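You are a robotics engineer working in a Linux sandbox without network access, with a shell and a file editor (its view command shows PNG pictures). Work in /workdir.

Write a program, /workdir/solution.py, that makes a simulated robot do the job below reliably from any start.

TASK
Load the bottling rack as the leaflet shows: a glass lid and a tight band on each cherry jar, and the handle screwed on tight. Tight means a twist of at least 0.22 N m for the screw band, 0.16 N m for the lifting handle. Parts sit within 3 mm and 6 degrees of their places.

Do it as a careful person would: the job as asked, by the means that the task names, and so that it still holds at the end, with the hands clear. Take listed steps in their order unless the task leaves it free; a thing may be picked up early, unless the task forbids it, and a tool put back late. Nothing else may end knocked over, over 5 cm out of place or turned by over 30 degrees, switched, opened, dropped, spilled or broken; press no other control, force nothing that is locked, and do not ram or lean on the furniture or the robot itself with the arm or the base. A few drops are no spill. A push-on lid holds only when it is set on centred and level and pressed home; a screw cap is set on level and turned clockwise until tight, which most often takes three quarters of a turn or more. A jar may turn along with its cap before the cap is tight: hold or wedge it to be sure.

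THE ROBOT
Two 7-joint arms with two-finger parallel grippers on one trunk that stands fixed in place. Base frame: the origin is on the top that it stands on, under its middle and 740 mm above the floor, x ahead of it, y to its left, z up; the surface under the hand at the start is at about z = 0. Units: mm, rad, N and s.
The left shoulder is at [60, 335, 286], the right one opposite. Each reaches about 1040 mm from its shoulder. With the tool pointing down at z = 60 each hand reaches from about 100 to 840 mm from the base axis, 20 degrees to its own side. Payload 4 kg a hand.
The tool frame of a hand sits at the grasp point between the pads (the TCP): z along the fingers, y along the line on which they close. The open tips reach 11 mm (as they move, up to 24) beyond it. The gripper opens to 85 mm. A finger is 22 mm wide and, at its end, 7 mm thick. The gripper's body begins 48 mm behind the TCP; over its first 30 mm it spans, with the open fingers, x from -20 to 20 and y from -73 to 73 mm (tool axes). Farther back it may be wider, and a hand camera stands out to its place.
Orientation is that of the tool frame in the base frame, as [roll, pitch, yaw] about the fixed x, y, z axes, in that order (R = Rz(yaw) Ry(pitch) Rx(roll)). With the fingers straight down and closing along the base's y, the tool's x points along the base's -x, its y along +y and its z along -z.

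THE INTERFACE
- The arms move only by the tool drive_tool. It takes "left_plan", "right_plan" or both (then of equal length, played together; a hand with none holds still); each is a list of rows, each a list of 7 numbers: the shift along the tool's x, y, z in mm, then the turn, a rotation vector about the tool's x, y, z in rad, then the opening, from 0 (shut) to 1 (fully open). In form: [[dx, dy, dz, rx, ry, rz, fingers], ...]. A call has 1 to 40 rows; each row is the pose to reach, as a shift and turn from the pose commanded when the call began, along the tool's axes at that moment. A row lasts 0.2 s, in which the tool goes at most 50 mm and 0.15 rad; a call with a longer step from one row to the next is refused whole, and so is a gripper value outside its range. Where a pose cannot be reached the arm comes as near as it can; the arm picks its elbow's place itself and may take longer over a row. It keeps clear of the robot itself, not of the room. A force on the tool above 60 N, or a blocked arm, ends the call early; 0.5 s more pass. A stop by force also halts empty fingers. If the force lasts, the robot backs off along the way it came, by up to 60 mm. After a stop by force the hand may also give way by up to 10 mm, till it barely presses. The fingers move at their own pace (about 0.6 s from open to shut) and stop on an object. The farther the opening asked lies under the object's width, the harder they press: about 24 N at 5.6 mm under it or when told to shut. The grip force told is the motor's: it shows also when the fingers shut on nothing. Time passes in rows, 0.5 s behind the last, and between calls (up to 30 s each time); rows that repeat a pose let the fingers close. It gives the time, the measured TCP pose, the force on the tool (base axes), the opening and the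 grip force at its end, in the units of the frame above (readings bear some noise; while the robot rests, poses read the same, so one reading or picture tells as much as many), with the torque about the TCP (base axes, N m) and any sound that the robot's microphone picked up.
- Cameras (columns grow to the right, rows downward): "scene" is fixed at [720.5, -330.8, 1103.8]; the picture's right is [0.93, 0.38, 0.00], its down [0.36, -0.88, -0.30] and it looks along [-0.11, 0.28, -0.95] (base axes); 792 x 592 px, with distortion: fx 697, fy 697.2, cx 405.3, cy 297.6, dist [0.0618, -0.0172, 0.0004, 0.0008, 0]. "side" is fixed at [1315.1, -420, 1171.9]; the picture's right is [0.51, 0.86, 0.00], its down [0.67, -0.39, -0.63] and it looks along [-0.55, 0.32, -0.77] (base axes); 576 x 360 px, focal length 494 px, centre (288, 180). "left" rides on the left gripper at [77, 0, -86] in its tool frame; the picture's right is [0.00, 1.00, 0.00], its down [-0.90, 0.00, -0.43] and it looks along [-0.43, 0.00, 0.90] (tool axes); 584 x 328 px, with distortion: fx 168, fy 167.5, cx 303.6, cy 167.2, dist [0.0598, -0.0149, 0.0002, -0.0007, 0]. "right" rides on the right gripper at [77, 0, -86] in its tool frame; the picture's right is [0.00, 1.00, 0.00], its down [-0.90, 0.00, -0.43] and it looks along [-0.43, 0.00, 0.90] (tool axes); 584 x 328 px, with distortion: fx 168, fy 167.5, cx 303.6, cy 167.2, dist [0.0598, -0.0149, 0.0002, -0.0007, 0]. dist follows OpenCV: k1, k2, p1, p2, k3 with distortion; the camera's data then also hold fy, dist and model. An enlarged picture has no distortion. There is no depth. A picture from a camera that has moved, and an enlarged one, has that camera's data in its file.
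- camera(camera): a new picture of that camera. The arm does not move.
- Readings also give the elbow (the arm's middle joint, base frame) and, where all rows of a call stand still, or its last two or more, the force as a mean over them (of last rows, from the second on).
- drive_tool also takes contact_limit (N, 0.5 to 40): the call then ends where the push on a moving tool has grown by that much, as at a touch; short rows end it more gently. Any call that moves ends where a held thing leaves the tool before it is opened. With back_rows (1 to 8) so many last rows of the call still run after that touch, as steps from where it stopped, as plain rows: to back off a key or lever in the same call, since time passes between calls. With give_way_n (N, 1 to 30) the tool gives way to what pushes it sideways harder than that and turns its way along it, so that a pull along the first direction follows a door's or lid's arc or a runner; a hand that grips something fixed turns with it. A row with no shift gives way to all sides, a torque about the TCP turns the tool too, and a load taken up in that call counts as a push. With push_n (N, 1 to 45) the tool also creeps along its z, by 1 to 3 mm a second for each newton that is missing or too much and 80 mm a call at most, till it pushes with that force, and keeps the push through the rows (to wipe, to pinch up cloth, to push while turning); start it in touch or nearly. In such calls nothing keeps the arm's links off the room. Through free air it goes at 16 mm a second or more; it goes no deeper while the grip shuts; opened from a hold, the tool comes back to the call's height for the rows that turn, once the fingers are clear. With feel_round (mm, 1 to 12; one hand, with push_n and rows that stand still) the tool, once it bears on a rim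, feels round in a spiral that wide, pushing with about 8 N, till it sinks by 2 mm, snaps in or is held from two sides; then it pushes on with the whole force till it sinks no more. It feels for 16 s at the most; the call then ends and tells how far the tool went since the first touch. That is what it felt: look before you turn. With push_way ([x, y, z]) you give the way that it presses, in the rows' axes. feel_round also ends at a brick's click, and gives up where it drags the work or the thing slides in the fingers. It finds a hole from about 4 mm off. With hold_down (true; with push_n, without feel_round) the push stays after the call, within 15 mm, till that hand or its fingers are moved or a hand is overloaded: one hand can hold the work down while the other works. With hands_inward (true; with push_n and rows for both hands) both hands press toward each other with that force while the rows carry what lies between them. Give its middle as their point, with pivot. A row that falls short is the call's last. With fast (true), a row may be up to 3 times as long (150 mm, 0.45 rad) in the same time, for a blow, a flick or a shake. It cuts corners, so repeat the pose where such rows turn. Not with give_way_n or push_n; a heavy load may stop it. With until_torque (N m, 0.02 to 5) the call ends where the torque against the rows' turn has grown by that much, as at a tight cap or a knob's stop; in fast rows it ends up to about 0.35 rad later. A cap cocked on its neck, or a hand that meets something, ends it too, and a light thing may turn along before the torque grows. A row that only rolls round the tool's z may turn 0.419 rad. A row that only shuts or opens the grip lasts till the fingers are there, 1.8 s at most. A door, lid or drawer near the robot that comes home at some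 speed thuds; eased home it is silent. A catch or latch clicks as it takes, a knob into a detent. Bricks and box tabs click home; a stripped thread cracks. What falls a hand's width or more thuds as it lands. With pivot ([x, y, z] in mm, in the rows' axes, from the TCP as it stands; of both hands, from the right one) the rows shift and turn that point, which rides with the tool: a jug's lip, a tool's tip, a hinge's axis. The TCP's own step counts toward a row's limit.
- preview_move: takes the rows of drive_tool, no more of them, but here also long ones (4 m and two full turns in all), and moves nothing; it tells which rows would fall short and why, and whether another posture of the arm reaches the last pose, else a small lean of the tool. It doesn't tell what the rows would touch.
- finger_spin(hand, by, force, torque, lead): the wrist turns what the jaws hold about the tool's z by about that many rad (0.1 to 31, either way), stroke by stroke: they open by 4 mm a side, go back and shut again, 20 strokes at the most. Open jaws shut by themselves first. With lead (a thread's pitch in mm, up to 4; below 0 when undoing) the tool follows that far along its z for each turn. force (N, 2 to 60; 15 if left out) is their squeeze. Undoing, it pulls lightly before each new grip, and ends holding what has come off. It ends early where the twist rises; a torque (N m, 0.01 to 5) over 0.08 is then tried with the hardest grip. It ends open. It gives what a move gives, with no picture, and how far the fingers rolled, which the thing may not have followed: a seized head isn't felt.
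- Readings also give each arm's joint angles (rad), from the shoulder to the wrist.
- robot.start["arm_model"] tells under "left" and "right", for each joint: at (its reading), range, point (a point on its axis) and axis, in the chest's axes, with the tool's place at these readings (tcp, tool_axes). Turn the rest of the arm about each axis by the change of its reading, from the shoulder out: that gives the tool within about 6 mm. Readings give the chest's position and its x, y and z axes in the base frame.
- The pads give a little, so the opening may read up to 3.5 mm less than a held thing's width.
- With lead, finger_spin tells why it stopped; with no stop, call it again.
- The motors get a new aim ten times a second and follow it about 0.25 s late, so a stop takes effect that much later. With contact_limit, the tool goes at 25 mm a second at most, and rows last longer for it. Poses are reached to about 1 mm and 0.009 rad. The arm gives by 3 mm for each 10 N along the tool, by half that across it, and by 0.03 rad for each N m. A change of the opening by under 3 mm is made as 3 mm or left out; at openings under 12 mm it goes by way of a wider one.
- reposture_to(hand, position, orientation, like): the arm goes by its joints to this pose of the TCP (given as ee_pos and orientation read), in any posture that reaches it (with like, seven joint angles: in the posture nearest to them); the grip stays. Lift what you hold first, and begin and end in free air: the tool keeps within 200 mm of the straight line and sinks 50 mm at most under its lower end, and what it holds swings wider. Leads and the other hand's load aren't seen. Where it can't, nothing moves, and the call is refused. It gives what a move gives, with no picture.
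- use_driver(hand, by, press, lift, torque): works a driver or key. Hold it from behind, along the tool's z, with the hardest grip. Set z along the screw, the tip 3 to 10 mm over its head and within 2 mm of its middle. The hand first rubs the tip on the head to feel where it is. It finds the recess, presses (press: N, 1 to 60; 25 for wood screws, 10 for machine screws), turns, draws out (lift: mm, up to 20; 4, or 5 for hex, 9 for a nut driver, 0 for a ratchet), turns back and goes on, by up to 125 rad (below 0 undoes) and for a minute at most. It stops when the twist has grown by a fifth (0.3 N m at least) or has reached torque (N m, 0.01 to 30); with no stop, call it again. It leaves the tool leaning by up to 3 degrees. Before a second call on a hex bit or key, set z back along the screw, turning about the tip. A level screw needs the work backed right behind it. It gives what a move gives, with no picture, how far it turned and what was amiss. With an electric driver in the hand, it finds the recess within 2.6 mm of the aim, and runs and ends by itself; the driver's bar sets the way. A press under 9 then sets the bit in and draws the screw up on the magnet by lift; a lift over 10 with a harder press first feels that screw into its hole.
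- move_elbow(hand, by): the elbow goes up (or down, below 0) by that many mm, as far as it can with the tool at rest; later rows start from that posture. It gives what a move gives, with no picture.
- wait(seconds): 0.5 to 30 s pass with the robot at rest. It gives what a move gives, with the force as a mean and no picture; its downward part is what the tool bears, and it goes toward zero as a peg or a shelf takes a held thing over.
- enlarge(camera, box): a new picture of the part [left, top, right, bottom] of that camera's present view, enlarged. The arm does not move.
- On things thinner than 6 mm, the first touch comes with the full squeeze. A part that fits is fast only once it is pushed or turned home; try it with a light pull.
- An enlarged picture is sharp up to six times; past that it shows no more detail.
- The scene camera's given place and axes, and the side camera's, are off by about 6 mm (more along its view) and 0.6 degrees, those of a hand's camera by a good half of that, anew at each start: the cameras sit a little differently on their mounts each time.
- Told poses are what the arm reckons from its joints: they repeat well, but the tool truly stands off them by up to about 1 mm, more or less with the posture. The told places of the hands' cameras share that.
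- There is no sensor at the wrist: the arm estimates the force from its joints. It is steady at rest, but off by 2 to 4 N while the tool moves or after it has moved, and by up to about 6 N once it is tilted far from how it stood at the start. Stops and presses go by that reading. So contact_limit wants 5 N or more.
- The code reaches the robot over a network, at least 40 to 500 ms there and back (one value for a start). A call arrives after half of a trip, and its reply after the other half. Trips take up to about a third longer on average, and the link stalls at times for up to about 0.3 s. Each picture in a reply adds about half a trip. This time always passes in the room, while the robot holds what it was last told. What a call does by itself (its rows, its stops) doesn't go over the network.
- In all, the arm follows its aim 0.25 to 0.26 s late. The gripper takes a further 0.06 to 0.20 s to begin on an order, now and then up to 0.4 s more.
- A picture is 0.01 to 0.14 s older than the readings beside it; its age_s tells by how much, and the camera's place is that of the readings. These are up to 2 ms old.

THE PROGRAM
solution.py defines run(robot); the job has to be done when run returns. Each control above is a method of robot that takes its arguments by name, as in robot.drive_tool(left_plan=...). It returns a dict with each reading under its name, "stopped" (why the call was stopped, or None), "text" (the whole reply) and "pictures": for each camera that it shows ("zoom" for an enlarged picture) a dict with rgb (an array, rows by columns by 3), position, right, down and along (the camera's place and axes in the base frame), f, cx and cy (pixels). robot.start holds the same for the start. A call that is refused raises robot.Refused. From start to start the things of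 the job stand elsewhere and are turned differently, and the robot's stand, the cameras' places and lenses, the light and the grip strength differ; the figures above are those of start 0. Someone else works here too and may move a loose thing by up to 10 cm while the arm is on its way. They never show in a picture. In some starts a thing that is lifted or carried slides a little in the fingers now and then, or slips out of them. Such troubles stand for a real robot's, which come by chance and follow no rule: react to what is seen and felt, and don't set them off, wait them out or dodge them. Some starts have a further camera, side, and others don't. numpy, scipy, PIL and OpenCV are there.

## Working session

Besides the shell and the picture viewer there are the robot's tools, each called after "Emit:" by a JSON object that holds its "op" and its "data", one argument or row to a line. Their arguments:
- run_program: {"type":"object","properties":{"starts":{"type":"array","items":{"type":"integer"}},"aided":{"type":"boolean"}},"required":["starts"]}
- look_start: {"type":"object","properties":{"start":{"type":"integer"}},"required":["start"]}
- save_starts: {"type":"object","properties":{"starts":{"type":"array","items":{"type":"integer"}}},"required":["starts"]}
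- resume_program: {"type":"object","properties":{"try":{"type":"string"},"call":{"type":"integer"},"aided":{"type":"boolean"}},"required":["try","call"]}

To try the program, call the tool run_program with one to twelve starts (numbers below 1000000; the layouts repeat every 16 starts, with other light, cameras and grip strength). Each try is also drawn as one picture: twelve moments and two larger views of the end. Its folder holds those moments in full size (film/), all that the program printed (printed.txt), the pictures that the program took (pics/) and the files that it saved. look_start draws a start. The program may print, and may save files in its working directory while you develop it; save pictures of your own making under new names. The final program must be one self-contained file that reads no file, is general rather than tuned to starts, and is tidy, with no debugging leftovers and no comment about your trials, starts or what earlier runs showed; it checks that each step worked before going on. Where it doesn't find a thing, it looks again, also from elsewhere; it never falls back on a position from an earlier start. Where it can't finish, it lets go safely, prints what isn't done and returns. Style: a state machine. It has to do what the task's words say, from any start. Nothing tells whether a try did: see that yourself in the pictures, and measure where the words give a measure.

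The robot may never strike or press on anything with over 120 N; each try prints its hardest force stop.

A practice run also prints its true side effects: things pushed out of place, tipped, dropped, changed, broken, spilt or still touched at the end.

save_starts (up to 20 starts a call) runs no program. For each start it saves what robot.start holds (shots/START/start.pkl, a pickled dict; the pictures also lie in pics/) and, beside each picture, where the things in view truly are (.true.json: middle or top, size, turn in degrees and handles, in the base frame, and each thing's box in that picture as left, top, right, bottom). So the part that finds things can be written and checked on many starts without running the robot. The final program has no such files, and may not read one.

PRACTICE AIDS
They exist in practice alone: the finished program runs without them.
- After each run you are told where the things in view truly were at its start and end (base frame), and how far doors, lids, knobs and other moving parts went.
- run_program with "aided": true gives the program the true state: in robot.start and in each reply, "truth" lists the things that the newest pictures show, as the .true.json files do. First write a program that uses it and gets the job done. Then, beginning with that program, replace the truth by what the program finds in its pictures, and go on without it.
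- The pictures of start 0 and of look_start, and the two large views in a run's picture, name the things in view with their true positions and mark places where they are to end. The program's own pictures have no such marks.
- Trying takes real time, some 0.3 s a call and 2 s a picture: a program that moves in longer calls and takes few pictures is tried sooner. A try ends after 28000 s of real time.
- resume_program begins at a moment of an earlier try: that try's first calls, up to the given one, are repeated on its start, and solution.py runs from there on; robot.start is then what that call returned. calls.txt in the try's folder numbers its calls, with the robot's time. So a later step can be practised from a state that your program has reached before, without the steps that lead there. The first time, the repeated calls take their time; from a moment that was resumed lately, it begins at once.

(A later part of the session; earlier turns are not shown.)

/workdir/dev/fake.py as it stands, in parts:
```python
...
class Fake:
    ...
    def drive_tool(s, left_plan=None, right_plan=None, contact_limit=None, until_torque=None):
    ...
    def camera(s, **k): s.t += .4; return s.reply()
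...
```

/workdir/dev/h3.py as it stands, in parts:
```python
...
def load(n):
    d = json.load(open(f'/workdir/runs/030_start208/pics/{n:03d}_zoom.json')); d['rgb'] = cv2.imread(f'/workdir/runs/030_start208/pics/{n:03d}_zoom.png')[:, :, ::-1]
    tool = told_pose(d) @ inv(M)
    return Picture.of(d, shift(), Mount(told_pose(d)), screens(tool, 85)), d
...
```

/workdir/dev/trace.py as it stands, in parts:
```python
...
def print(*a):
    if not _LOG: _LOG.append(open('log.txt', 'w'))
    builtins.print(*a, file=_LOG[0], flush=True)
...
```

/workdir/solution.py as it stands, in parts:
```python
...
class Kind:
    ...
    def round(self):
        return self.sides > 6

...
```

```bash
cd /workdir; cat src/b_eyes.py; ls runs/032_start582/pics | wc -l; ls runs/033_start582/pics; cat dev/build.sh
```

```text
# ------------------------------------------------------------------------------- cameras

def told_pose(data):
    axes = np.column_stack([data[axis] for axis in ("right", "down", "along")])
    return shift(*data["position"]) @ turn(*rotation_vector(axes))


class Camera:
    """The scene camera, or the one that rides on an arm."""

    def __init__(self, link, arms, arm=None):
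        self.link, self.arms, self.arm = link, arms, arm
        self.name = arm.side if arm else "scene"
        self.lens = link.robot.start["pictures"][self.name]
        self.size = np.array(self.lens["rgb"].shape[1::-1])
        self.mount = Mount(inv(self.carrier) @ told_pose(self.lens))
        self.calibrated = False

    @property
    def carrier(self):
        return self.arm.pose if self.arm else shift()

    def screens(self):
        """The parts of the robot that may be in the way."""
        solids = [solid for arm in self.arms if arm is not self.arm for solid in arm.solids()]
        solids.append(np.r_[ring(50, 0, 8), ring(50, 330, 8)])
        if self.arm:
            boxes = hand_boxes(self.arm.width)[:6]
            solids += [carried(self.arm.pose, corners(*box)) for box in boxes]
        return [planes(solid, 1.0) for solid in solids]

    def enlarged(self, centre, share):
        """A picture of a share of the view round a pixel."""
        half = self.size * np.clip(share, 1 / 6, 1) / 2
        centre = np.clip(centre, half, self.size - half)
        box = np.rint(np.r_[centre - half, centre + half]).astype(int).tolist()
        data = self.link.call("enlarge", camera=self.name, box=box)["pictures"]["zoom"]
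        return Picture.of(data, self.carrier, self.mount, self.screens())

    def close_up(self, point, radius):
        """A picture of what lies within a radius of a point."""
        local = carried(inv(self.carrier @ self.mount.pose), point)
        ray, lens = local[:2] / max(local[2], 1), self.lens
        bend = np.polyval([*lens.get("dist", (0, 0))[1::-1], 1], min(ray @ ray, 2.5))
        return self.enlarged(lens["f"] * bend * ray + (lens["cx"], lens["cy"]),
                             2 * radius * lens["f"] / max(local[2], 1) / self.size[1])

    def overview(self):
        """A sharp, levelled picture of the whole view."""
        return Picture.levelled([self.enlarged(self.size * spot, 0.38)
                                 for spot in itertools.product((0, 0.5, 1), repeat=2)], 2 / 3)


class Eyes:
    """Takes pictures and keeps the belief about the world up to date."""

    def __init__(self, link, arms, world):
        self.world, self.finder = world, Finder(world)
        self.scene = Camera(link, arms)
        self.cameras = {arm: Camera(link, arms, arm) for arm in arms}
        self.overview = self.first_overview = None
        self.rack_seen = False
        self.lost = []      # parts that are no longer where they were last believed to be
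        self.vantages = []  # pairs of a point that was examined and the place of the eye

    @property
    def sees_all(self):
        return self.rack_seen and self.world.leaflet and not self.world.lacks_parts

    def lose(self, thing):
        if thing in self.world.loose:
            self.world.loose.remove(thing)
            self.lost.append(thing)

    def lose_top(self, place):
        kind = self.world.stacks[place].pop()
        self.lost.append(Thing(kind, self.world.seat(place, kind.home)))
        if self.world.slack == place:
            self.world.slack = None

    def survey(self):
        """Find the things with the scene camera, or see whether they are still in their places."""
        world, known = self.world, self.world.rack is not None
        self.overview, self.rack_seen = self.scene.overview(), False
        if not self.scene.calibrated:
            self.first_overview = self.overview
        self.read(self.overview)
        if self.rack_seen and known:
            picture = self.screened(self.overview)
            for thing in list(world.loose):
                if self.finder.near(picture, thing, 4)[0] < 0.8 * SURE[thing.kind]:
                    self.lose(thing)
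            for place, stack in enumerate(world.stacks):
                if stack == [JAR, LID] and self.finder.is_open(picture, place):
                    self.lose_top(place)

    def scan(self, arm):
        """A levelled picture of all that a hand's camera shows."""
        picture = self.cameras[arm].overview()
        self.read(picture)
        return picture

    def screened(self, picture):
        return picture.behind([self.world.leaflet] if self.world.leaflet else [])

    def read(self, picture):
        """Find the leaflet, the board and the rack in a levelled picture, as far as they lack.

        Once the rack is known, the parts round it are taken from the scene camera's overview."""
        world, known = self.world, self.world.rack is not None

        def sure(kind, score, pose):
            return Thing(kind, pose) if score > SURE[kind] else None

        if not world.leaflet:
            world.leaflet = sure(LEAFLET, *find_leaflet(picture.reduced(3).blanked()))
        picture = self.screened(picture)
        if not world.board:
            world.board = sure(BOARD, *find_board(picture.reduced(3).blanked()))
        if world.board and not self.rack_seen:
            rack = sure(RACK, *self.finder.rack(picture))
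            if rack:
                world.rack, self.rack_seen = rack, True
        if world.rack and not known:
            self.finder.add_parts(self.screened(self.overview))

    def end_search(self):
        """Take the scene camera's word for what still lacks, and forget the losses made good."""
        if self.lost:
            self.finder.add_parts(self.screened(self.overview))
        self.lost = [thing for thing in self.lost if self.world.missing(thing.kind)]

    def clues(self, picture, kind):
        """Points near which a lacking part may lie, the likeliest first."""
        world, view = self.world, self.screened(picture)
        lost = [thing.pose for thing in self.lost[::-1] if thing.kind is kind]
        clues = [(score, middle(kind, pose))
                 for score, pose in self.finder.sightings(view, kind, fallen=bool(lost))]
        if lost and picture is self.overview:
            news = novelties(view.behind(world.loose + world.fitted()), self.first_overview)
            clues += [(SURE[kind] + 0.2, point) for point in news
                      if point[2] < 50 or world.inside_rack(point) > 0]
            clues += [(0 if kind is JAR else SURE[kind] + 0.1,
                       pose[:3, 3] + UP * min(kind.height / 2, 30))
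                      for pose in lost + [world.seat(STUD, 15)]]
        else:
            clues = [clue for clue in clues if clue[0] > 0.75 * SURE[kind]]
        return [point for _, point in spread(clues, lambda clue: -clue[0], 8,
                                             lambda a, b: norm(a[1] - b[1]) < 22)]

    def hindrance(self, arm, point):
        """A function that gives, for a tool pose, a cost for the view that it has of a point.

        Fingers and things may be in the way, and a view that was had before tells little."""
        lens = self.cameras[arm].mount.pose[:3, 3]
        spots = point + np.r_[ring(10, 0, 6), ring(26, 0, 12)]
        fingers = [planes(corners(*box), 1.0) for box in hand_boxes(FULL_OPENING)[:6]]
        solids = [planes(solid) for thing in self.world.loose + self.world.fitted()
                  if apart(thing.pose, shift(*point)) < 200 for solid in thing.solids()]

        def cost(tool):
            eye = carried(tool, lens)
            covered = hidden(spots, eye, solids) | hidden(carried(inv(tool), spots), lens, fingers)
            return 250 * covered.mean() + sum(
                max(90 - norm(eye - earlier), 0) for other, earlier in self.vantages
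                if norm(other - point) < 20)

        return cost

    def examine(self, arm, kind, point, views):
        """Look for a part that may lie anyhow near a point, or sit on the rack.

        Gives whether there were the two views that this takes."""
        world, radius = self.world, extent(Thing(kind, shift())) + SCATTER[kind]
        pictures = []
        for _ in itertools.islice(views, 2):
            pictures.append(self.cameras[arm].close_up(point, radius))
            self.vantages.append((point, pictures[-1].eye))
        if len(pictures) < 2:
            return False
        score, pose = self.finder.fallen(pictures, kind, point)
        homes = [] if score < 0.8 * SURE_ANYHOW[kind] or tilt(pose) > 0.1 else [
            place for place in world.places_for(kind)
            if norm((world.seat(place, (kind.home + kind.seat) / 2) - pose)[:3, 3]) < 6]
        if homes and (kind.pitch or self.seated(arm, kind, homes[0]) is not None):
            world.put(kind, homes[0])
        elif score > SURE_ANYHOW[kind]:
            world.loose.append(Thing(kind, pose))
        return True

    def view(self, arm, point, radius, without=None):
        """A close-up with the things round about for screens, but for one."""
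        things = [thing for thing in self.world.things() if thing is not without]
        return self.cameras[arm].close_up(point, radius).behind(
            thing for thing in things if apart(thing.pose, shift(*point)) < thing.kind.radius + 150)

    def calibrate(self, arm, views):
        """Fit the hand's camera and the rack to pictures from several views of the rack."""
        world, camera = self.world, self.cameras[arm]
        pictures = [camera.close_up(middle(RACK, world.rack.pose), 120).behind(world.loose)
                    for _ in views]
        if len(pictures) < 2:
            raise Setback(f"the {arm.side} arm gets no good views of the rack")
        rack, mount = Thing(RACK, world.rack.pose, world.load()), camera.mount.pose
        if self.finder.rack_and_mount(pictures, rack) < 0.7:
            camera.mount.pose = mount
            raise Setback(f"the {arm.side} hand's camera doesn't find the rack")
        camera.calibrated = True
        if not self.scene.calibrated:
            self.align_scene(rack)
        world.rack.pose = rack.pose

    def align_scene(self, rack):
        """Correct the scene camera by where the rack truly is, and read its overview again."""
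        world, picture = self.world, self.overview
        told, offset = picture.pose, shift(*(rack.pose - world.rack.pose)[:2, 3])
        picture.mount.pose = inv(picture.carrier) @ offset @ told
        world.board.pose = offset @ world.board.pose
        small = picture.behind(world.things()).reduced(2)
        for reach in (8, 2):
            adjust([Sighting(picture.behind(world.loose), rack),
                    Sighting(replace(small, rgb=greyness(small.rgb)), world.board)],
                   [Freedom(picture.mount, (3, 3, 10, 0.003, 0.003, 0.007)),
                    Freedom(world.board, LEVEL)], reach)
        self.scene.mount.pose = picture.pose @ inv(told) @ self.scene.mount.pose
        self.scene.calibrated = True
        if world.leaflet:
            world.leaflet.pose = offset @ world.leaflet.pose
        for thing in world.loose:
            thing.pose = offset @ thing.pose
            score, pose = self.finder.near(picture, thing, 6)
            if score > SURE[thing.kind]:
                thing.pose = pose

    def look_at(self, arm, thing, reach):
        """Correct the pose of a thing before the hand; it keeps the side that it turns to it."""
        kind = thing.kind
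        picture = self.view(arm, middle(kind, thing.pose), extent(thing) + reach / 2, without=thing)
        score, pose = self.finder.near(picture, thing, reach)
        if score < (0.8 if tilt(pose) < TOPPLED else 0.55) * SURE[kind]:
            raise Setback(f"the {kind.name} is not where it was")
        thing.pose = turned_like(kind, pose, thing.pose)

    def look_in_hand(self, arm, kind, hold):
        """The tool's pose in the frame of the thing that it holds, or None."""
        expected = arm.pose @ inv(hold)
        picture = self.cameras[arm].close_up(carried(expected, (0, 0, 0.55 * kind.height)),
                                             extent(Thing(kind, expected)) - 6)
        score, pose = find_in_hand(picture, kind, arm.pose, hold)
        return inv(turned_like(kind, pose, expected)) @ arm.pose if score > 0.25 else None

    def look_at_seat(self, arm, held, place):
        """Where the held part is to be set on: in the rack, or on the jar as it stands there."""
        world, kind = self.world, held.kind
        picture = self.cameras[arm].close_up(world.seat(place, 0.7 * kind.seat)[:3, 3], 100)
        picture = picture.behind([held])
        rack = Thing(RACK, world.rack.pose, world.load())
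        _, rack.pose = slid_over(picture, rack, grid(9, 1.5), 1.2)
        match, pose = fitted([picture], rack, (3, 3, 0.01, 0.0001, 0.0001, 0.05), shift(), 2)
        if match < 0.55:
            raise Setback("the rack is not where it was")
        world.rack.pose = pose
        if kind not in (LID, BAND):
            return world.seat(place, kind.seat)
        jar = Thing(JAR, world.seat(place, JAR.home), tuple(
            Thing(part, shift(z=part.home - JAR.home)) for part in world.stacks[place][1:]))
        match, pose = fitted([picture.behind(world.fitted(but=place))], jar,
                             (0.5, 0.5, 0.01, 0.0001, 0.0001, 0.02), shift(), 1.5)
        if match < 0.25:
            while world.stacks[place]:
                self.lose_top(place)
            raise Setback("the jar is not in its pocket")
        return pose @ shift(z=kind.seat - JAR.home)

    def seated(self, arm, kind, place, play=3.5):
        """The pose of a part that sits squarely at a place of the rack, or None."""
        home = self.world.seat(place, kind.home)
        picture = self.cameras[arm].close_up(middle(kind, home), 75)
        score, pose = self.finder.seated(picture, kind, place)
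        error = inv(home) @ pose
        sits = score > SURE[kind] + 0.1 and norm(error[:3, 3]) < play and tilt(error) < 0.1
        return pose if sits else None
280
360_left.json
360_left.png
363_left.json
363_left.png
365_left.json
365_left.png
368_left.json
368_left.png
376_left.json
376_left.png
377_zoom.json
377_zoom.png
#!/bin/bash
cd /workdir
P="src/a_base.py src/c_motion.py src/b_vision.py src/b_find.py src/b_eyes.py src/d_plan.py src/e_job.py"
case $1 in
 dev) cat $P dev/trace.py dev/truth_things.py dev/record.py > solution.py;;
 mess) cat $P dev/mess.py dev/trace.py dev/truth_things.py dev/record.py > solution.py;;
 proof) cat $P dev/proof.py dev/trace.py dev/truth_things.py dev/record.py > solution.py;;
 final) cat $P > solution.py;;
esac
python3 -m py_compile solution.py && wc -l solution.py
```

```bash
cd /workdir; ls runs/032_start582/ ; ls runs/032_start582/pics | tr '\n' ' '; cat runs/033_start582/printed.txt | head -3; cat dev/trace.py; cat dev/proof.py
```

```text
calls.txt
film
film.png
pics
printed.txt
solution.py
000_left.json 000_left.png 000_right.json 000_right.png 000_scene.json 000_scene.png 000_side.json 000_side.png 011_zoom.json 011_zoom.png 012_zoom.json 012_zoom.png 013_zoom.json 013_zoom.png 014_zoom.json 014_zoom.png 015_zoom.json 015_zoom.png 016_zoom.json 016_zoom.png 017_zoom.json 017_zoom.png 018_zoom.json 018_zoom.png 019_zoom.json 019_zoom.png 025_zoom.json 025_zoom.png 029_zoom.json 029_zoom.png 032_zoom.json 032_zoom.png 036_zoom.json 036_zoom.png 040_zoom.json 040_zoom.png 043_zoom.json 043_zoom.png 050_zoom.json 050_zoom.png 051_zoom.json 051_zoom.png 053_zoom.json 053_zoom.png 054_zoom.json 054_zoom.png 060_zoom.json 060_zoom.png 064_zoom.json 064_zoom.png 066_zoom.json 066_zoom.png 073_zoom.json 073_zoom.png 074_zoom.json 074_zoom.png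 076_zoom.json 076_zoom.png 077_zoom.json 077_zoom.png 083_zoom.json 083_zoom.png 093_zoom.json 093_zoom.png 096_zoom.json 096_zoom.png 100_zoom.json 100_zoom.png 103_zoom.json 103_zoom.png 107_zoom.json 107_zoom.png 109_zoom.json 109_zoom.png 115_zoom.json 115_zoom.png 116_zoom.json 116_zoom.png 118_zoom.json 118_zoom.png 119_zoom.json 119_zoom.png 125_zoom.json 125_zoom.png 128_zoom.json 128_zoom.png 131_zoom.json 131_zoom.png 136_zoom.json 136_zoom.png 137_zoom.json 137_zoom.png 140_zoom.json 140_zoom.png 141_zoom.json 141_zoom.png 146_zoom.json 146_zoom.png 149_zoom.json 149_zoom.png 152_zoom.json 152_zoom.png 157_zoom.json 157_zoom.png 158_zoom.json 158_zoom.png 164_zoom.json 164_zoom.png 167_zoom.json 167_zoom.png 169_zoom.json 169_zoom.png 175_zoom.json 175_zoom.png 176_zoom.json 176_zoom.png 181_zoom.json 181_zoom.png 184_zoom.json 184_zoom.png 186_zoom.json 186_zoom.png 192_zoom.json 192_zoom.png 193_zoom.json 193_zoom.png 198_zoom.json 198_zoom.png 202_zoom.json 202_zoom.png 204_zoom.json 204_zoom.png 209_zoom.json 209_zoom.png 210_zoom.json 210_zoom.png 216_zoom.json 216_zoom.png 222_zoom.json 222_zoom.png 225_zoom.json 225_zoom.png 230_zoom.json 230_zoom.png 231_zoom.json 231_zoom.png 251_zoom.json 251_zoom.png 255_zoom.json 255_zoom.png 258_zoom.json 258_zoom.png 260_zoom.json 260_zoom.png 265_zoom.json 265_zoom.png 270_zoom.json 270_zoom.png 274_zoom.json 274_zoom.png 276_zoom.json 276_zoom.png 281_zoom.json 281_zoom.png 282_zoom.json 282_zoom.png 302_zoom.json 302_zoom.png 305_zoom.json 305_zoom.png 312_zoom.json 312_zoom.png 315_zoom.json 315_zoom.png 317_zoom.json 317_zoom.png 322_zoom.json 322_zoom.png 327_zoom.json 327_zoom.png 330_zoom.json 330_zoom.png 332_zoom.json 332_zoom.png 338_zoom.json 338_zoom.png 339_zoom.json 339_zoom.png 341_zoom.json 341_zoom.png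 342_zoom.json 342_zoom.png 368_zoom.json 368_zoom.png 369_zoom.json 369_zoom.png 370_zoom.json 370_zoom.png 371_zoom.json 371_zoom.png 372_zoom.json 372_zoom.png 373_zoom.json 373_zoom.png 374_zoom.json 374_zoom.png 375_zoom.json 375_zoom.png 376_zoom.json 376_zoom.png 379_zoom.json 379_zoom.png 383_zoom.json 383_zoom.png 396_zoom.json 396_zoom.png 397_zoom.json 397_zoom.png 398_zoom.json 398_zoom.png 399_zoom.json 399_zoom.png 400_zoom.json 400_zoom.png 401_zoom.json 401_zoom.png 402_zoom.json 402_zoom.png 403_zoom.json 403_zoom.png 404_zoom.json 404_zoom.png 407_zoom.json 407_zoom.png 410_zoom.json 410_zoom.png 422_zoom.json 422_zoom.png 423_zoom.json 423_zoom.png 424_zoom.json 424_zoom.png 425_zoom.json 425_zoom.png 426_zoom.json 426_zoom.png 427_zoom.json 427_zoom.png 428_zoom.json 428_zoom.png 429_zoom.json 429_zoom.png 430_zoom.json 430_zoom.png 433_zoom.json 433_zoom.png 436_zoom.json 436_zoom.png 448_zoom.json 448_zoom.png 449_zoom.json 449_zoom.png 450_zoom.json 450_zoom.png 451_zoom.json 451_zoom.png 452_zoom.json 452_zoom.png 453_zoom.json 453_zoom.png 454_zoom.json 454_zoom.png 455_zoom.json 455_zoom.png 456_zoom.json 456_zoom.png 459_zoom.json 459_zoom.png 462_zoom.json 462_zoom.png start left [387.6, -0.8, 107.2] [ 3.14e+00  2.00e-03 -2.50e-01] twist -0.19 w 50.8 gf 44.2 [-2.2  0.9  2.6] | None | []
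[('glass ', [387.0, 0.0, 90.0], 63.0, 0), ('cherry', [387.0, -1.0, 53.0], -2.0, 0), ('screw ', [389.0, -1.0, 89.0], 178.0, 0)]
spin left [387.3, -0.6, 107.0] [ 3.140e+00  2.000e-03 -2.091e+00] twist -0.08 w 74.9 gf 0.1 [ 0.  -0.6 -0.5] | None | ['fingers rolled: 4.992']

# ---- development only: tracing
import builtins, time as _time, traceback
_LOG = []; _T0 = _time.time()
def print(*a):
    if not _LOG: _LOG.append(open('log.txt', 'w'))
    builtins.print(*a, file=_LOG[0], flush=True)
def _traced(name):
    f = getattr(Job, name)
    def g(self, *a, **k):
        c = _time.process_time(); t = self.link.readings['t']
        if _time.time() - _T0 > 9000 and name != 'finish':
            print('WALL CLOCK'); return State.FINISH
        try:
            return f(self, *a, **k)
        finally:
            p = self.plan
            s = ''
            if p and name == 'choose':
                s = '%s %s at %s tilt %.0f -> %s %s pitch %.0f cost %.1f' % (p.arm.side, p.kind.name, p.thing.pose[:3, 3].round(), np.degrees(tilt(p.thing.pose)), p.place, p.goal[:3, 3].round(), np.degrees(tilt(p.hold @ FLIP)), p.cost)
            elif p: s = 'z %.1f w %.1f F %s Tz %.2f q %s' % (p.arm.pose[2, 3], p.arm.width, p.arm.reading('wrist_force').round(), p.arm.twist, p.arm.joints.round(1))
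            print('[%.0f +%.0f cpu %.1f] %s' % (t, self.link.readings['t'] - t, _time.process_time() - c, name), s)
    setattr(Job, name, g)
for _s in State:
    _traced(_s.name.lower())
_call = Link.call
def _logged(self, name, **k):
    r = _call(self, name, **k)
    for l in r.get('text', '').split('\n'):
        if l.startswith('sound') or 'thud' in l or 'crack' in l or 'click' in l or 'out of reach' in l or (name == 'preview_move' and 'short' in l) or l.startswith('fingers rolled'):
            print('    |', name, l[:200])
    if r.get('stopped') and 'as much as was asked' not in r['stopped']: print('    |', name, 'stopped:', r['stopped'])
    if 'truth' in r: _watch(self, r['truth'])
    return r
_seen = {}
def _watch(link, truth):
    tools = [np.array(link.readings[s + '_ee_pos']) for s in ('left', 'right')]
    for t in truth:
        old = _seen.get(t['name'], [])
        c = np.array(t['centre'])
        if _seen.get('init') and min([norm(c - o) for o in old] + [999]) > 6 and min(norm(c - p) for p in tools) > 75:
            print('    * t %.0f' % link.readings['t'], t['name'], 'now at', t['centre'], 'tilt', t['tilt'], 'tools', [p.round() for p in tools])
        _seen.setdefault(t['name'], []).append(c) if min([norm(c - o) for o in old] + [999]) > 1 else None
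    _seen['init'] = True
Link.call = _logged
_run = run
def run(robot):
    np.set_printoptions(suppress=True, linewidth=200)
    try:
        _run(robot)
    except Exception:
        print(traceback.format_exc()); builtins.print('CRASH')
    builtins.print(open('log.txt').read().strip().split('\n')[-2][:100])

# ---- development only: turns a tightened band on in small steps and logs torque against true angle
def _angles(job):
    plan = job.plan
    T = job.link.call('camera', camera=plan.arm.side)['truth']
    def near(name):
        c = [t for t in T if t['name'] == name]
        return min(c, key=lambda t: norm(np.array(t['centre'][:2]) - plan.goal[:2, 3]))['yaw'] if c else np.nan
    return near('screw band'), near('cherry jar'), near('bottling rack')
_tb = Job.twist_band
def _proved(self):
    arm = self.plan.arm
    print('    P before', _angles(self), 'twist %.2f' % arm.twist)
    r = _tb(self)
    print('    P after ', _angles(self), 'twist %.2f' % arm.twist)
    arm.roll(-0.1)
    arm.roll(0.03); arm.roll(0.03)
    print('    P free cw twist %.2f' % arm.twist)
    arm.grip(0)
    print('    P gripped', _angles(self), 'twist %.2f w %.1f' % (arm.twist, arm.width))
    for k in range(8):
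        arm.roll(0.02)
        print('    P nudge', _angles(self), 'twist %.2f w %.1f head %.1f' % (arm.twist, arm.width, np.degrees(heading(arm.pose))))
    return r
Job.twist_band = _proved
```

View /workdir/runs/033_start582/pics/377_zoom.png

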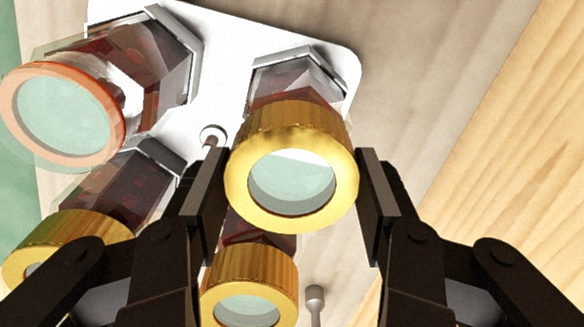

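```bash
cd /workdir; sed -n 1,110p src/d_plan.py; cat > dev/diag.py <<'EOF'
import numpy as np
from scipy.spatial.transform import Rotation
def show(robot, tag, r):
    s = 'left'
    R = Rotation.from_euler("xyz", r[s + "_orientation"]).as_matrix()
    T = r.get('truth') or robot.camera(camera=s)['truth']
    print(tag, r[s + '_ee_pos'], np.round(r[s + '_orientation'], 3).tolist(), 'tw %.2f' % (-np.array(r[s + "_ft_torque"]) @ R[:, 2]), 'w', r[s + "_grip_width"], np.round(r[s + "_wrist_force"], 1).tolist(), (r.get("stopped") or '')[:30], [l for l in r.get('text', '').split('\n') if 'rolled' in l or 'heard' in l or 'sound' in l],
          [(t['name'][:3], t['centre'], t['yaw'], t['tilt']) for t in T if np.hypot(t['centre'][0] - 387, t['centre'][1]) < 12])
def run(robot):
    show(robot, 'start', robot.start)
    for k in range(5):
        show(robot, 'roll', robot.drive_tool(left_plan=[[0, 0, 0.16, 0, 0, 0.2, 0]]))
    show(robot, 'open', robot.drive_tool(left_plan=[[0, 0, 0, 0, 0, 0, 0.85]] * 2))
EOF
cp dev/diag.py solution.py
```

```text
# ------------------------------------------------------------------------------- planning

PLAY = 12           # the fingers open this much wider than a thing
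LIFT = 16           # a thing that cannot sag is raised this far before it travels
HOVER = 9           # and stops this far over its seat
FIRST_TURN = 0.9    # takes a screwed part into its thread
MOST_LEAN = np.radians(62)                                          # of the hand from the vertical
MOST_PITCH = {JAR: 100, LID: 180, BAND: 180, HANDLE: 100, RACK: 0}  # degrees from a thing's axis


@dataclass(frozen=True)
class Grip:
    """Where the pads meet a thing."""
    width: float
    height: float           # on the thing's axis, where a point of the pads lies:
    depth: float = 4.5      # this far behind their tips
    side: float = 0         # and this far off their middle
    heading: float = 0      # of the first side from which it is taken
    at_stem: bool = False

    def hold(self, angle, pitch=0.0):
        """The tool's pose in the thing's frame, for a heading and a lean about the pads' axis."""
        return (turn(z=self.heading + angle) @ shift(z=self.height) @ turn(y=pitch) @ FLIP
                @ shift(self.side, 0, self.depth - finger_reach(self.width)))


# The grips on each kind of thing, the best first.
GRIPS = {
    JAR: [Grip(width, height, 10, heading=angle)
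          for width, angle in ((JAR.width, 0), (58, TAU / 12)) for height in (33, 43, 24)],
    LID: [Grip(LID.width, height, side=side)
          for height, side in ((10, 0), (10, 8), (10, -8), (6.5, 8), (6.5, -8))],
    BAND: [Grip(BAND.width, 10.5, side=side) for side in (0, 8, -8)],
    HANDLE: [Grip(HANDLE.width, 102.5)] + [
        Grip(8, height, side=side, heading=angle, at_stem=True) for height in (60, 35, 85)
        for side in (0, 8, -8) for angle in np.array([2, 1, 3, 0]) * TAU / 8],
    RACK: [Grip(RACK.width, 18, heading=TAU / 4)]}

# The leans at which a part may be let go on the board. A lid or band drops flat from the small
# ones; on its side or upside down it waits to be taken again.
ON_ITS_SIDE, UPSIDE_DOWN = TAU / 4, TAU / 2
RESTS = {JAR: (0, ON_ITS_SIDE), LID: (0, 0.17, 0.35, 0.7, 1.05, 1.3, UPSIDE_DOWN),
         BAND: (0, 0.17, 0.35, 0.7, ON_ITS_SIDE, UPSIDE_DOWN), HANDLE: (0, ON_ITS_SIDE), RACK: (0,)}


@dataclass
class Plan:
    """How one thing is taken and where it is set down."""
    arm: Arm
    thing: Thing
    hold: np.ndarray            # the tool's pose in the thing's frame
    width: float                # between the pads
    goal: np.ndarray = None     # the thing's pose when it is set down
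    place: int = None           # on the rack; None for a free spot
    cost: float = 0.0

    @property
    def kind(self):
        return self.thing.kind

    @property
    def grasp(self):
        return self.thing.pose @ self.hold

    @property
    def release(self):
        return self.goal @ self.hold

    @property
    def hover(self):
        if self.place is None:
            return shift(z=HOVER) @ self.release
        return self.goal @ shift(z=HOVER + self.kind.entry - self.kind.seat) @ self.hold

    @property
    def arrival(self):
        """Where the way ends: high enough for a thing that has sagged."""
        return shift(z=self.kind.sag) @ self.hover

    @property
    def load(self):
        """Points on the hand and on the thing that it holds, sagged or not, in the tool frame."""
        cloud = thing_cloud(self.kind)
        return np.r_[hand_cloud(self.width),
                     carried(inv(self.hold), np.r_[cloud, cloud - self.kind.sag * UP])]

    def drawn_back(self, tool, gap=45):
        """The pose behind a tool pose at which the finger tips clear the thing by a gap."""
        top = carried(inv(self.hold), thing_cloud(self.kind))[:, 2].min()
        return tool @ shift(z=top - finger_reach(self.width) - gap)


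def plain_hold(kind, angle=0.0):
    return GRIPS[kind][0].hold(angle)


def meets_bar(hold, width):
    """Whether a hand that takes the handle by its stem meets the bar."""
    points = carried(inv(CROSSING) @ hold, np.r_[hand_cloud(width), hand_cloud(width + PLAY)])
    return norm(points - np.clip(points, (-34, 0, 0), (34, 0, 0)), axis=1).min() < 14


def headings(kind):
    return np.arange(kind.sides) * TAU / kind.sides


def best_spots(spots, count=5, distance=40):
    """The cheapest of pairs of a cost and a pose that lie a distance apart."""
```

Emit:
{"op": "resume_program", "data": {
  "try": "032_start582",
  "call": 306,
  "aided": true
}}

```text
start 582: the program ran to its end; ended at 546 s after 6 calls; force stops 0; side effects: none; picture: runs/034_start582/film.png
truly, at the start (base frame, mm): bottling rack middle [430.0, -44.0, 22.0], turned 0.0 degrees; cherry jar middle [136.0, 69.0, 46.0], turned 167.0 degrees; glass seal lid middle [601.0, -37.0, 17.0], turned -56.0 degrees; cherry jar middle [331.0, 108.0, 46.0], turned 159.0 degrees; glass seal lid middle [580.0, -119.0, 17.0], turned 0.0 degrees; cherry jar middle [130.0, -84.0, 46.0], turned 0.0 degrees; glass seal lid middle [668.0, 71.0, 17.0], turned 0.0 degrees; cherry jar middle [240.0, -84.0, 46.0], turned 0.0 degrees; glass seal lid middle [668.0, -24.0, 17.0], turned 0.0 degrees; screw band middle [668.0, -119.0, 21.0], turned 0.0 degrees; screw band middle [778.0, 74.0, 21.0], turned 21.0 degrees; screw band middle [781.0, -26.0, 21.0], turned 168.0 degrees; screw band middle [818.0, -148.0, 16.0], turned 100.0 degrees; lifting handle middle [580.0, 71.0, 70.0], turned 0.0 degrees; bottling board middle [430.0, -24.0, 11.0], turned 0.0 degrees
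truly, at the end (base frame, mm): bottling rack middle [430.0, -44.0, 22.0], turned 0.0 degrees; cherry jar middle [473.0, -1.0, 53.0], turned -179.0 degrees; glass seal lid middle [473.0, 0.0, 90.0], turned -60.0 degrees; cherry jar middle [472.0, -87.0, 53.0], turned -180.0 degrees; glass seal lid middle [472.0, -87.0, 90.0], turned -8.0 degrees; cherry jar middle [387.0, -87.0, 53.0], turned -1.0 degrees; glass seal lid middle [388.0, 0.0, 90.0], turned 5.0 degrees; cherry jar middle [387.0, -1.0, 53.0], turned -1.0 degrees; glass seal lid middle [387.0, -87.0, 90.0], turned 11.0 degrees; screw band middle [472.0, -87.0, 88.0], turned 165.0 degrees; screw band middle [389.0, 4.0, 96.0], turned -56.0 degrees; screw band middle [473.0, -1.0, 88.0], turned -24.0 degrees; screw band middle [819.0, -148.0, 16.0], turned 100.0 degrees; lifting handle middle [580.0, 71.0, 70.0], turned 0.0 degrees; bottling board middle [430.0, -24.0, 11.0], turned 0.0 degrees
start [391.1, -2.6, 110.5] [-3.141, 0.089, -0.274] tw -0.07 w 50.4 [0.3, 0.2, 1.2] stopped in row 7 (left hand):  [] [('gla', [387.0, -1.0, 90.0], 9.0, 0), ('che', [387.0, -1.0, 53.0], 0.0, 0), ('scr', [392.0, -2.0, 105.0], -4.0, 6)]
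roll [391.7, -2.6, 110.6] [3.127, 0.093, -0.475] tw -0.02 w 50.4 [0.5, -0.1, -0.5]  [] [('gla', [387.0, -1.0, 90.0], 8.0, 0), ('che', [387.0, -1.0, 53.0], 0.0, 0), ('scr', [392.0, -2.0, 105.0], -16.0, 6)]
roll [391.2, -2.6, 110.4] [3.109, 0.084, -0.67] tw -0.06 w 50.4 [0.5, 0.1, -0.9]  [] [('gla', [387.0, -1.0, 90.0], 8.0, 0), ('che', [387.0, -1.0, 53.0], 0.0, 0), ('scr', [392.0, -2.0, 105.0], -27.0, 6)]
roll [391.8, -2.8, 110.7] [3.091, 0.079, -0.871] tw -0.10 w 50.4 [0.0, -0.4, -1.5]  [] [('gla', [387.0, -1.0, 90.0], 8.0, 0), ('che', [387.0, -1.0, 53.0], 0.0, 0), ('scr', [392.0, -3.0, 105.0], -38.0, 6)]
roll [391.8, -2.9, 110.5] [3.077, 0.065, -1.072] tw -0.08 w 50.4 [-0.3, 0.8, 1.2]  [] [('gla', [388.0, 0.0, 90.0], 5.0, 0), ('che', [387.0, -1.0, 53.0], 0.0, 0), ('scr', [392.0, -3.0, 105.0], -50.0, 6)]
roll [392.0, -2.4, 110.1] [3.065, 0.052, -1.276] tw -0.11 w 50.4 [0.0, -0.7, -0.3]  [] [('gla', [388.0, 0.0, 90.0], 4.0, 0), ('che', [387.0, -1.0, 53.0], -1.0, 0), ('scr', [392.0, -2.0, 104.0], -62.0, 6)]
open [391.6, -2.6, 109.9] [3.065, 0.052, -1.276] tw -0.09 w 72.4 [0.9, -0.4, -0.5]  [] [('gla', [388.0, 0.0, 90.0], 5.0, 0), ('che', [387.0, -1.0, 53.0], -1.0, 0), ('scr', [389.0, 4.0, 96.0], -56.0, 25)]
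```

```bash
cd /workdir; dev/build.sh final
```

```text
2619 solution.py
```

```bash
cd /workdir; python3 - <<'EOF'
import cv2, numpy as np, json
ims=[cv2.imread(f'runs/032_start582/pics/{n}_zoom.png') for n in (330,332,338,339,341,342)]
print([i.shape for i in ims])
cv2.imwrite('/tmp/m.png', np.vstack([np.hstack(ims[k:k+2]) for k in (0,2,4)]))
for n in (330,332,338,339,341,342):
    j=json.load(open(f'runs/032_start582/pics/{n}_zoom.json')); print(n, {k:j[k] for k in j if k in('position','along','right','f','cx','cy')})
EOF
grep -n "def find_in_hand" -A32 src/b_find.py; sed -n 285,308p runs/032_start582/calls.txt
```

```text
[(327, 584, 3), (327, 584, 3), (327, 584, 3), (327, 584, 3), (327, 584, 3), (327, 584, 3)]
330 {'position': [718.1, -32.2, 181.4], 'right': [0.102, -0.9948, -0.0028], 'along': [-0.4341, -0.0419, -0.8999], 'f': 479.8, 'cx': 297.3, 'cy': 154.2}
332 {'position': [716.2, -31.5, 145.7], 'right': [0.1109, -0.9938, -0.0008], 'along': [-0.4238, -0.0465, -0.9045], 'f': 433.1, 'cx': 297.8, 'cy': 106.0}
338 {'position': [460.4, -21.3, 221.6], 'right': [-0.2654, -0.9642, -0.0031], 'along': [-0.4139, 0.1168, -0.9028], 'f': 429.3, 'cx': 297.7, 'cy': 59.3}
339 {'position': [460.4, -21.3, 221.7], 'right': [-0.2654, -0.9642, -0.0032], 'along': [-0.4138, 0.1169, -0.9028], 'f': 282.0, 'cx': 293.8, 'cy': 155.8}
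341 {'position': [472.0, -27.3, 211.1], 'right': [-0.272, -0.9623, -0.0031], 'along': [-0.4802, 0.1384, -0.8662], 'f': 440.3, 'cx': 299.1, 'cy': 39.9}
342 {'position': [472.0, -27.3, 211.3], 'right': [-0.2721, -0.9623, -0.003], 'along': [-0.4797, 0.1382, -0.8665], 'f': 276.7, 'cx': 294.5, 'cy': 153.0}
113:def find_in_hand(picture, kind, tool, hold):
114-    """The match and pose of a held thing, which may have slid or swung between the pads.
115-
116-    The handle may also have rolled about its bar."""
117-    pads, expected = tool @ shift(z=finger_reach(kind.width) - 8), tool @ inv(hold)
118-    grip = carried(inv(expected), pads[:3, 3])
119-    spread = (0.7, 0.3, 0.5, 0.03 if kind is HANDLE else 0.005, 0.015, 0.01)
120-
121-    def discounted(score, pose):
122-        slide = carried(pose, grip) - pads[:3, 3]
123-        unlikely = (0.03 * norm(slide[:2]) + 0.01 * abs(slide[2]) + 0.03 * max(slide[2], 0)
124-                    + 0.7 * tilt(inv(expected) @ pose))
125-        return score / (1 + unlikely), pose
126-
127-    def best_fit(guesses):
128-        return best_of([
129-            discounted(*fitted([picture], Thing(kind, pose), spread, inv(pose) @ pads, 0.6))
130-            for _, pose in best_of([discounted(*guess) for guess in guesses], 6)])
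131-
132-    creeps = corners(np.arange(-3, 3.1, 0.6), (0,), (0,)) @ tool[:3, :3].T
133-    sags = np.arange(-1.5, max(kind.sag + 4, 14), 0.75)
134-    creeps = (creeps - np.outer(sags, UP)[:, None]).reshape(-1, 3)
135-    slides = corners(np.arange(-9, 9.1, 0.9), (0,), np.arange(-3, sags[-1], 1.2)) @ tool[:3, :3].T
136-    guesses = []
137-    for start in [expected] + [expected @ turn(z=TAU / 6)] * (kind is JAR):
138-        guesses += [slid_over(picture, Thing(kind, start), part, 0.4)
139-                    for part in np.array_split(creeps, len(sags) // 5)]
140-        guesses += [slid_over(picture, Thing(kind, pads @ turn(y=swing) @ inv(pads) @ start),
141-                              slides, 0.5) for swing in np.arange(-0.45, 0.46, 0.03)]
142-    score, pose = best_fit(guesses)
143-    if kind is not HANDLE:
144-        return score, pose
145-    rolls = corners(np.arange(-20, 21) * 0.0125, np.arange(-6, 7) * 0.02, (0,))
285 513.8 s enlarge
286 515.1 s drive_tool
287 517.1 s drive_tool
288 518.4 s drive_tool
289 519.8 s drive_tool
290 520.0 s enlarge
291 520.4 s preview_move
292 522.7 s drive_tool
293 522.8 s enlarge
294 524.3 s drive_tool
295 524.4 s enlarge
296 526.4 s drive_tool
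297 528.4 s drive_tool
298 529.5 s drive_tool
299 534.5 s drive_tool
300 534.7 s enlarge
301 535.0 s enlarge
302 536.3 s drive_tool
303 536.5 s enlarge
304 536.9 s enlarge
305 538.1 s drive_tool
306 540.4 s drive_tool
307 542.6 s drive_tool
308 544.1 s drive_tool
```

View /tmp/m.png

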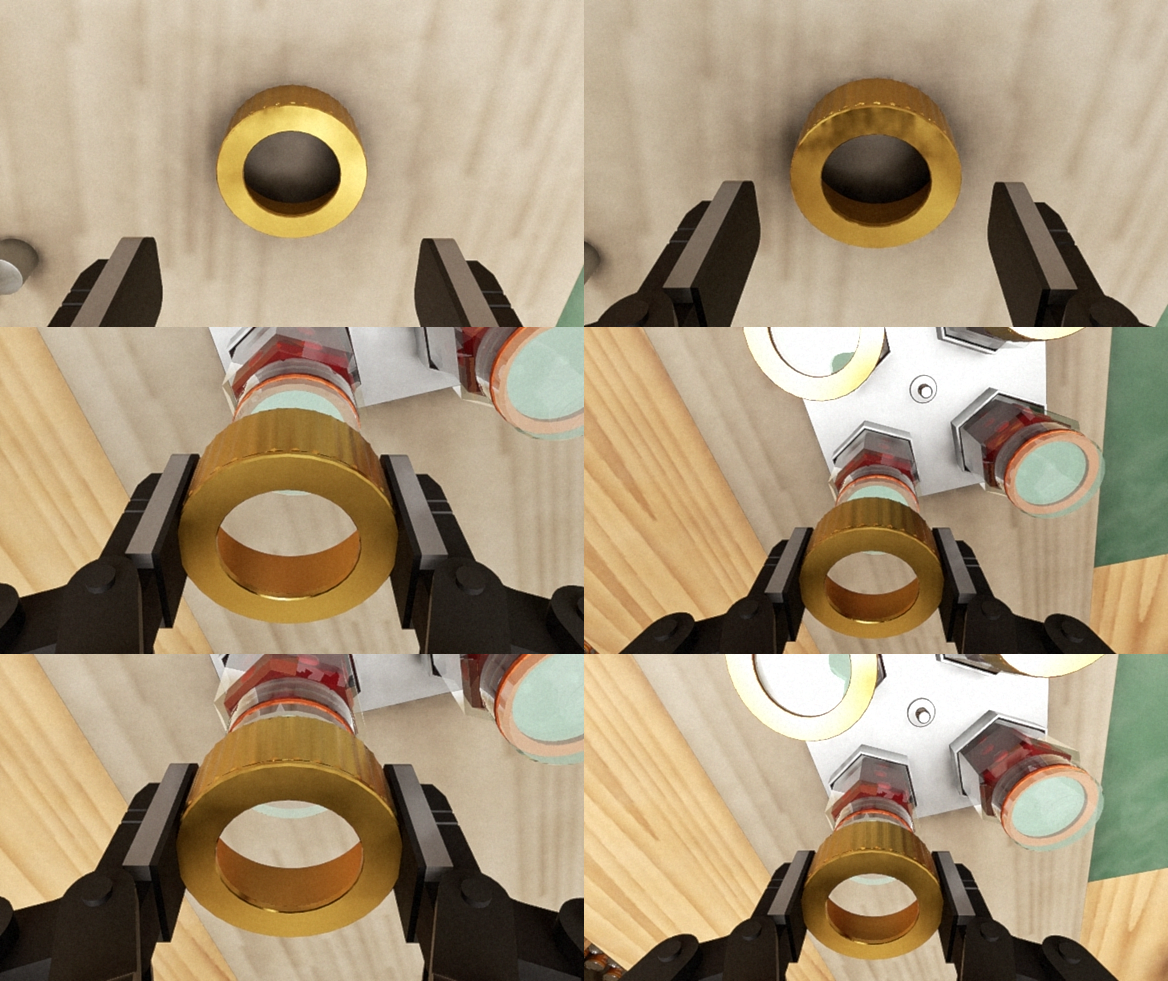

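```bash
cd /workdir; cat dev/record.py; grep -ln "find_in_hand" dev/*.py; sed -n 142,156p src/b_find.py; grep -n "def retaking" -A22 src/d_plan.py; nproc
```

```text
# ---- development only: records pictures and compares what is found with the truth
import pickle
_REC = []; _CTX = {}
def _truth(link):
    try: return true_things(link.readings['truth']) if 'truth' in link.readings else None
    except Exception: return None
def _err(link, kind, pose):
    T = _truth(link); T = [t for t in T or [] if t.kind is kind]
    if not T or pose is None: return ''
    t = min(T, key=lambda t: norm(middle(kind, t.pose) - middle(kind, pose)))
    h = 0 if kind.round or tilt(t.pose) > .7 else np.degrees(wrapped(heading(pose) - heading(t.pose), TAU / max(kind.sides, 2)))
    return 'err %s tilt %.0f/%.0f yaw %.1f' % ((middle(kind, pose) - middle(kind, t.pose)).round(1), np.degrees(tilt(pose)), np.degrees(tilt(t.pose)), h)
_enl = Camera.enlarged
def _enlarged(self, centre, share):
    p = _enl(self, centre, share); w = _CTX['eyes'].world; d = self.link.readings['pictures']['zoom']
    _REC.append(dict(_CTX['meta'], cam=self.name, t=self.link.readings['t'], truth=self.link.readings.get('truth'), pic={k: v for k, v in d.items() if k != 'rgb'}, tool=self.carrier,
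                     width=self.arm.width if self.arm else None, mount=self.mount.pose, screens=p.screens, stacks=[[k.name for k in s] for s in w.stacks],
                     joints={a.side: a.joints for a in self.arms}, world=[(t.kind.name, t.pose.copy()) for t in [w.board, w.leaflet, w.rack] + w.loose if t]))
    pickle.dump(_REC, open('record.pkl', 'wb')); return p
Camera.enlarged = _enlarged
_SC = []; _PO = []
def _scored(owner, name):
    f = getattr(owner, name) if owner else globals()[name]
    def g(*a, **k):
        r = f(*a, **k); _SC.append('%.2f' % r[0]); _PO[:] = [r[1]]; return r
    setattr(owner, name, g) if owner else globals().__setitem__(name, g)
_scored(Finder, 'near'); _scored(Finder, 'seated'); _scored(Finder, 'fallen'); _scored(None, 'find_in_hand'); _scored(None, 'fitted')
def _watched(name, tag, meta, report):
    f = getattr(Eyes, name)
    def g(self, *a, **k):
        _CTX.update(eyes=self, meta=dict(meta(self, *a), tag=tag)); _SC.clear(); _PO[:] = [None]; n = len(_REC)
        try: r = f(self, *a, **k)
        except Setback: print('    ~', tag, '#%d' % n, 'FAILED', _SC[-2:]); raise
        print('    ~', tag, '#%d' % n, report(self, self.scene.link, r, *a)); return r
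    setattr(Eyes, name, g)
def _world(e, L, r, *a):
    w = e.world; T = _truth(L); s = 'stacks %s loose %s' % ([len(x) for x in w.stacks], ' '.join(t.kind.name[0] + ('%.0f' % np.degrees(tilt(t.pose)) if tilt(t.pose) > FLAT else '') for t in w.loose))
    if w.rack: s += ' rack %s %.0f' % (w.rack.pose[:3, 3].round(1), np.degrees(heading(w.rack.pose)))
    if w.board: s += ' board %s' % w.board.pose[:2, 3].round(1)
    return s + (' NO LEAFLET' if not w.leaflet else '')
_watched('survey', 'survey', lambda e: {}, _world)
_watched('scan', 'search', lambda e, arm: {}, _world)
_watched('end_search', 'end', lambda e: {}, _world)
_watched('examine', 'examine', lambda e, arm, kind, point, v: dict(kind=kind.name, centre=point), lambda e, L, r, arm, kind, point, v: '%s at %s: %s %s missing %d' % (kind.name, point.round(), _SC[-1:], _err(L, kind, _PO[0]), e.world.missing(kind)))
_watched('calibrate', 'calib', lambda e, arm, v: {}, lambda e, L, r, arm, v: _err(L, RACK, e.world.rack.pose) + ' ' + _world(e, L, r))
_watched('look_at', 'look', lambda e, arm, t, reach: dict(kind=t.kind.name, guess=t.pose.copy(), reach=reach), lambda e, L, r, arm, t, reach: '%s %s moved %.1f tilt %.0f %s' % (t.kind.name, _SC[-1], norm(t.pose[:3, 3] - _CTX['meta']['guess'][:3, 3]), np.degrees(tilt(t.pose)), _err(L, t.kind, t.pose)))
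_watched('look_in_hand', 'held', lambda e, arm, k, hold: dict(kind=k.name, guess=arm.pose @ inv(hold)), lambda e, L, r, arm, k, hold: '%s FAILED' % _SC[-1] if r is None else '%s slid %s %.0f %s' % (_SC[-1], ((arm.pose @ inv(r) - arm.pose @ inv(hold))[:3, 3]).round(1), np.degrees(tilt(r @ inv(hold))), _err(L, k, arm.pose @ inv(r))))
_watched('look_at_seat', 'seat', lambda e, arm, held, place: dict(kind=held.kind.name, place=place, guess=held.pose), lambda e, L, r, arm, held, place: '%s jar %s %s' % (_SC, (inv(e.world.seat(place, 0)) @ r)[:2, 3].round(1), _err(L, JAR, r @ shift(z=JAR.home - held.kind.seat)) if held.kind.round else _err(L, RACK, e.world.rack.pose)))
_watched('seated', 'placed', lambda e, arm, kind, place: dict(kind=kind.name, place=place), lambda e, L, r, arm, kind, place: '%s %s %s' % (r is not None, _SC[-1], _err(L, kind, _PO[0])))
_lower = Job.lower
def _lowered(self, beyond):
    r = _lower(self, beyond); print('    ~ proud %.1f' % r); return r
Job.lower = _lowered
dev/final_v1.py
dev/final_v2.py
dev/g5.py
dev/record.py
    score, pose = best_fit(guesses)
    if kind is not HANDLE:
        return score, pose
    rolls = corners(np.arange(-20, 21) * 0.0125, np.arange(-6, 7) * 0.02, (0,))
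    return best_fit([slid_over(picture, Thing(kind, pose @ CROSSING @ turn(*roll) @ inv(CROSSING)),
                               slides / 2.5, 0.5) for roll in rolls])


def novelties(picture, earlier):
    """Points near which a levelled picture has edges that an earlier one lacks, low and high."""
    small, old = picture.reduced(2).blanked(), earlier.reduced(2)
    now, then = (1 - 4 / (4 + np.abs(view.edges) ** 2) for view in (small, old))
    then = cv2.warpPerspective(then, small.projection @ inv(old.projection), now.shape[::-1])
    new = blurred(np.maximum(now - cv2.dilate(then, np.ones((3, 3))), 0), 14)
    return [small.point(complex(column, row), height)
278:    def retaking(self, thing, place):
279-        """A plan that takes hold of a screwed part where it sits on the rack."""
280-        terrain = self.terrain(place=place)
281-        return self.first_feasible([self.with_goal(grasp, thing.pose, place, terrain)
282-                                    for grasp in self.plain_grasps(thing, terrain)], terrain)
283-
284-    def board_spots(self, border, spacing):
285-        points = corners(*(np.arange(border - half, half - border + 1, spacing)
286-                           for half in BOARD_HALF), (BOARD.height,))
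287-        return [upright(point) for point in carried(self.world.board.pose, points)]
288-
289-    def free_spots(self, thing):
290-        """Clear, flat spots on the board from which the part can be taken to the rack."""
291-        world, kind = self.world, thing.kind
292-        terrain = Terrain([other for other in world.things() if other not in (thing, world.board)])
293-        seats = [world.seat(place, kind.seat) @ plain_hold(kind)
294-                 for place in world.places_for(kind) or range(STUD)]
295-        to_rack = {arm: min(map(arm.strain, seats)) for arm in self.arms}
296-        room = kind.radius + (8 if tilt(thing.pose) < TOPPLED else 25)
297-        disc = np.concatenate([ring(radius, 5, 24) for radius in np.linspace(0, room, 5)])
298-        spots = []
299-        for spot in self.board_spots(40, 15):
300-            tool = spot @ plain_hold(kind)
2
```

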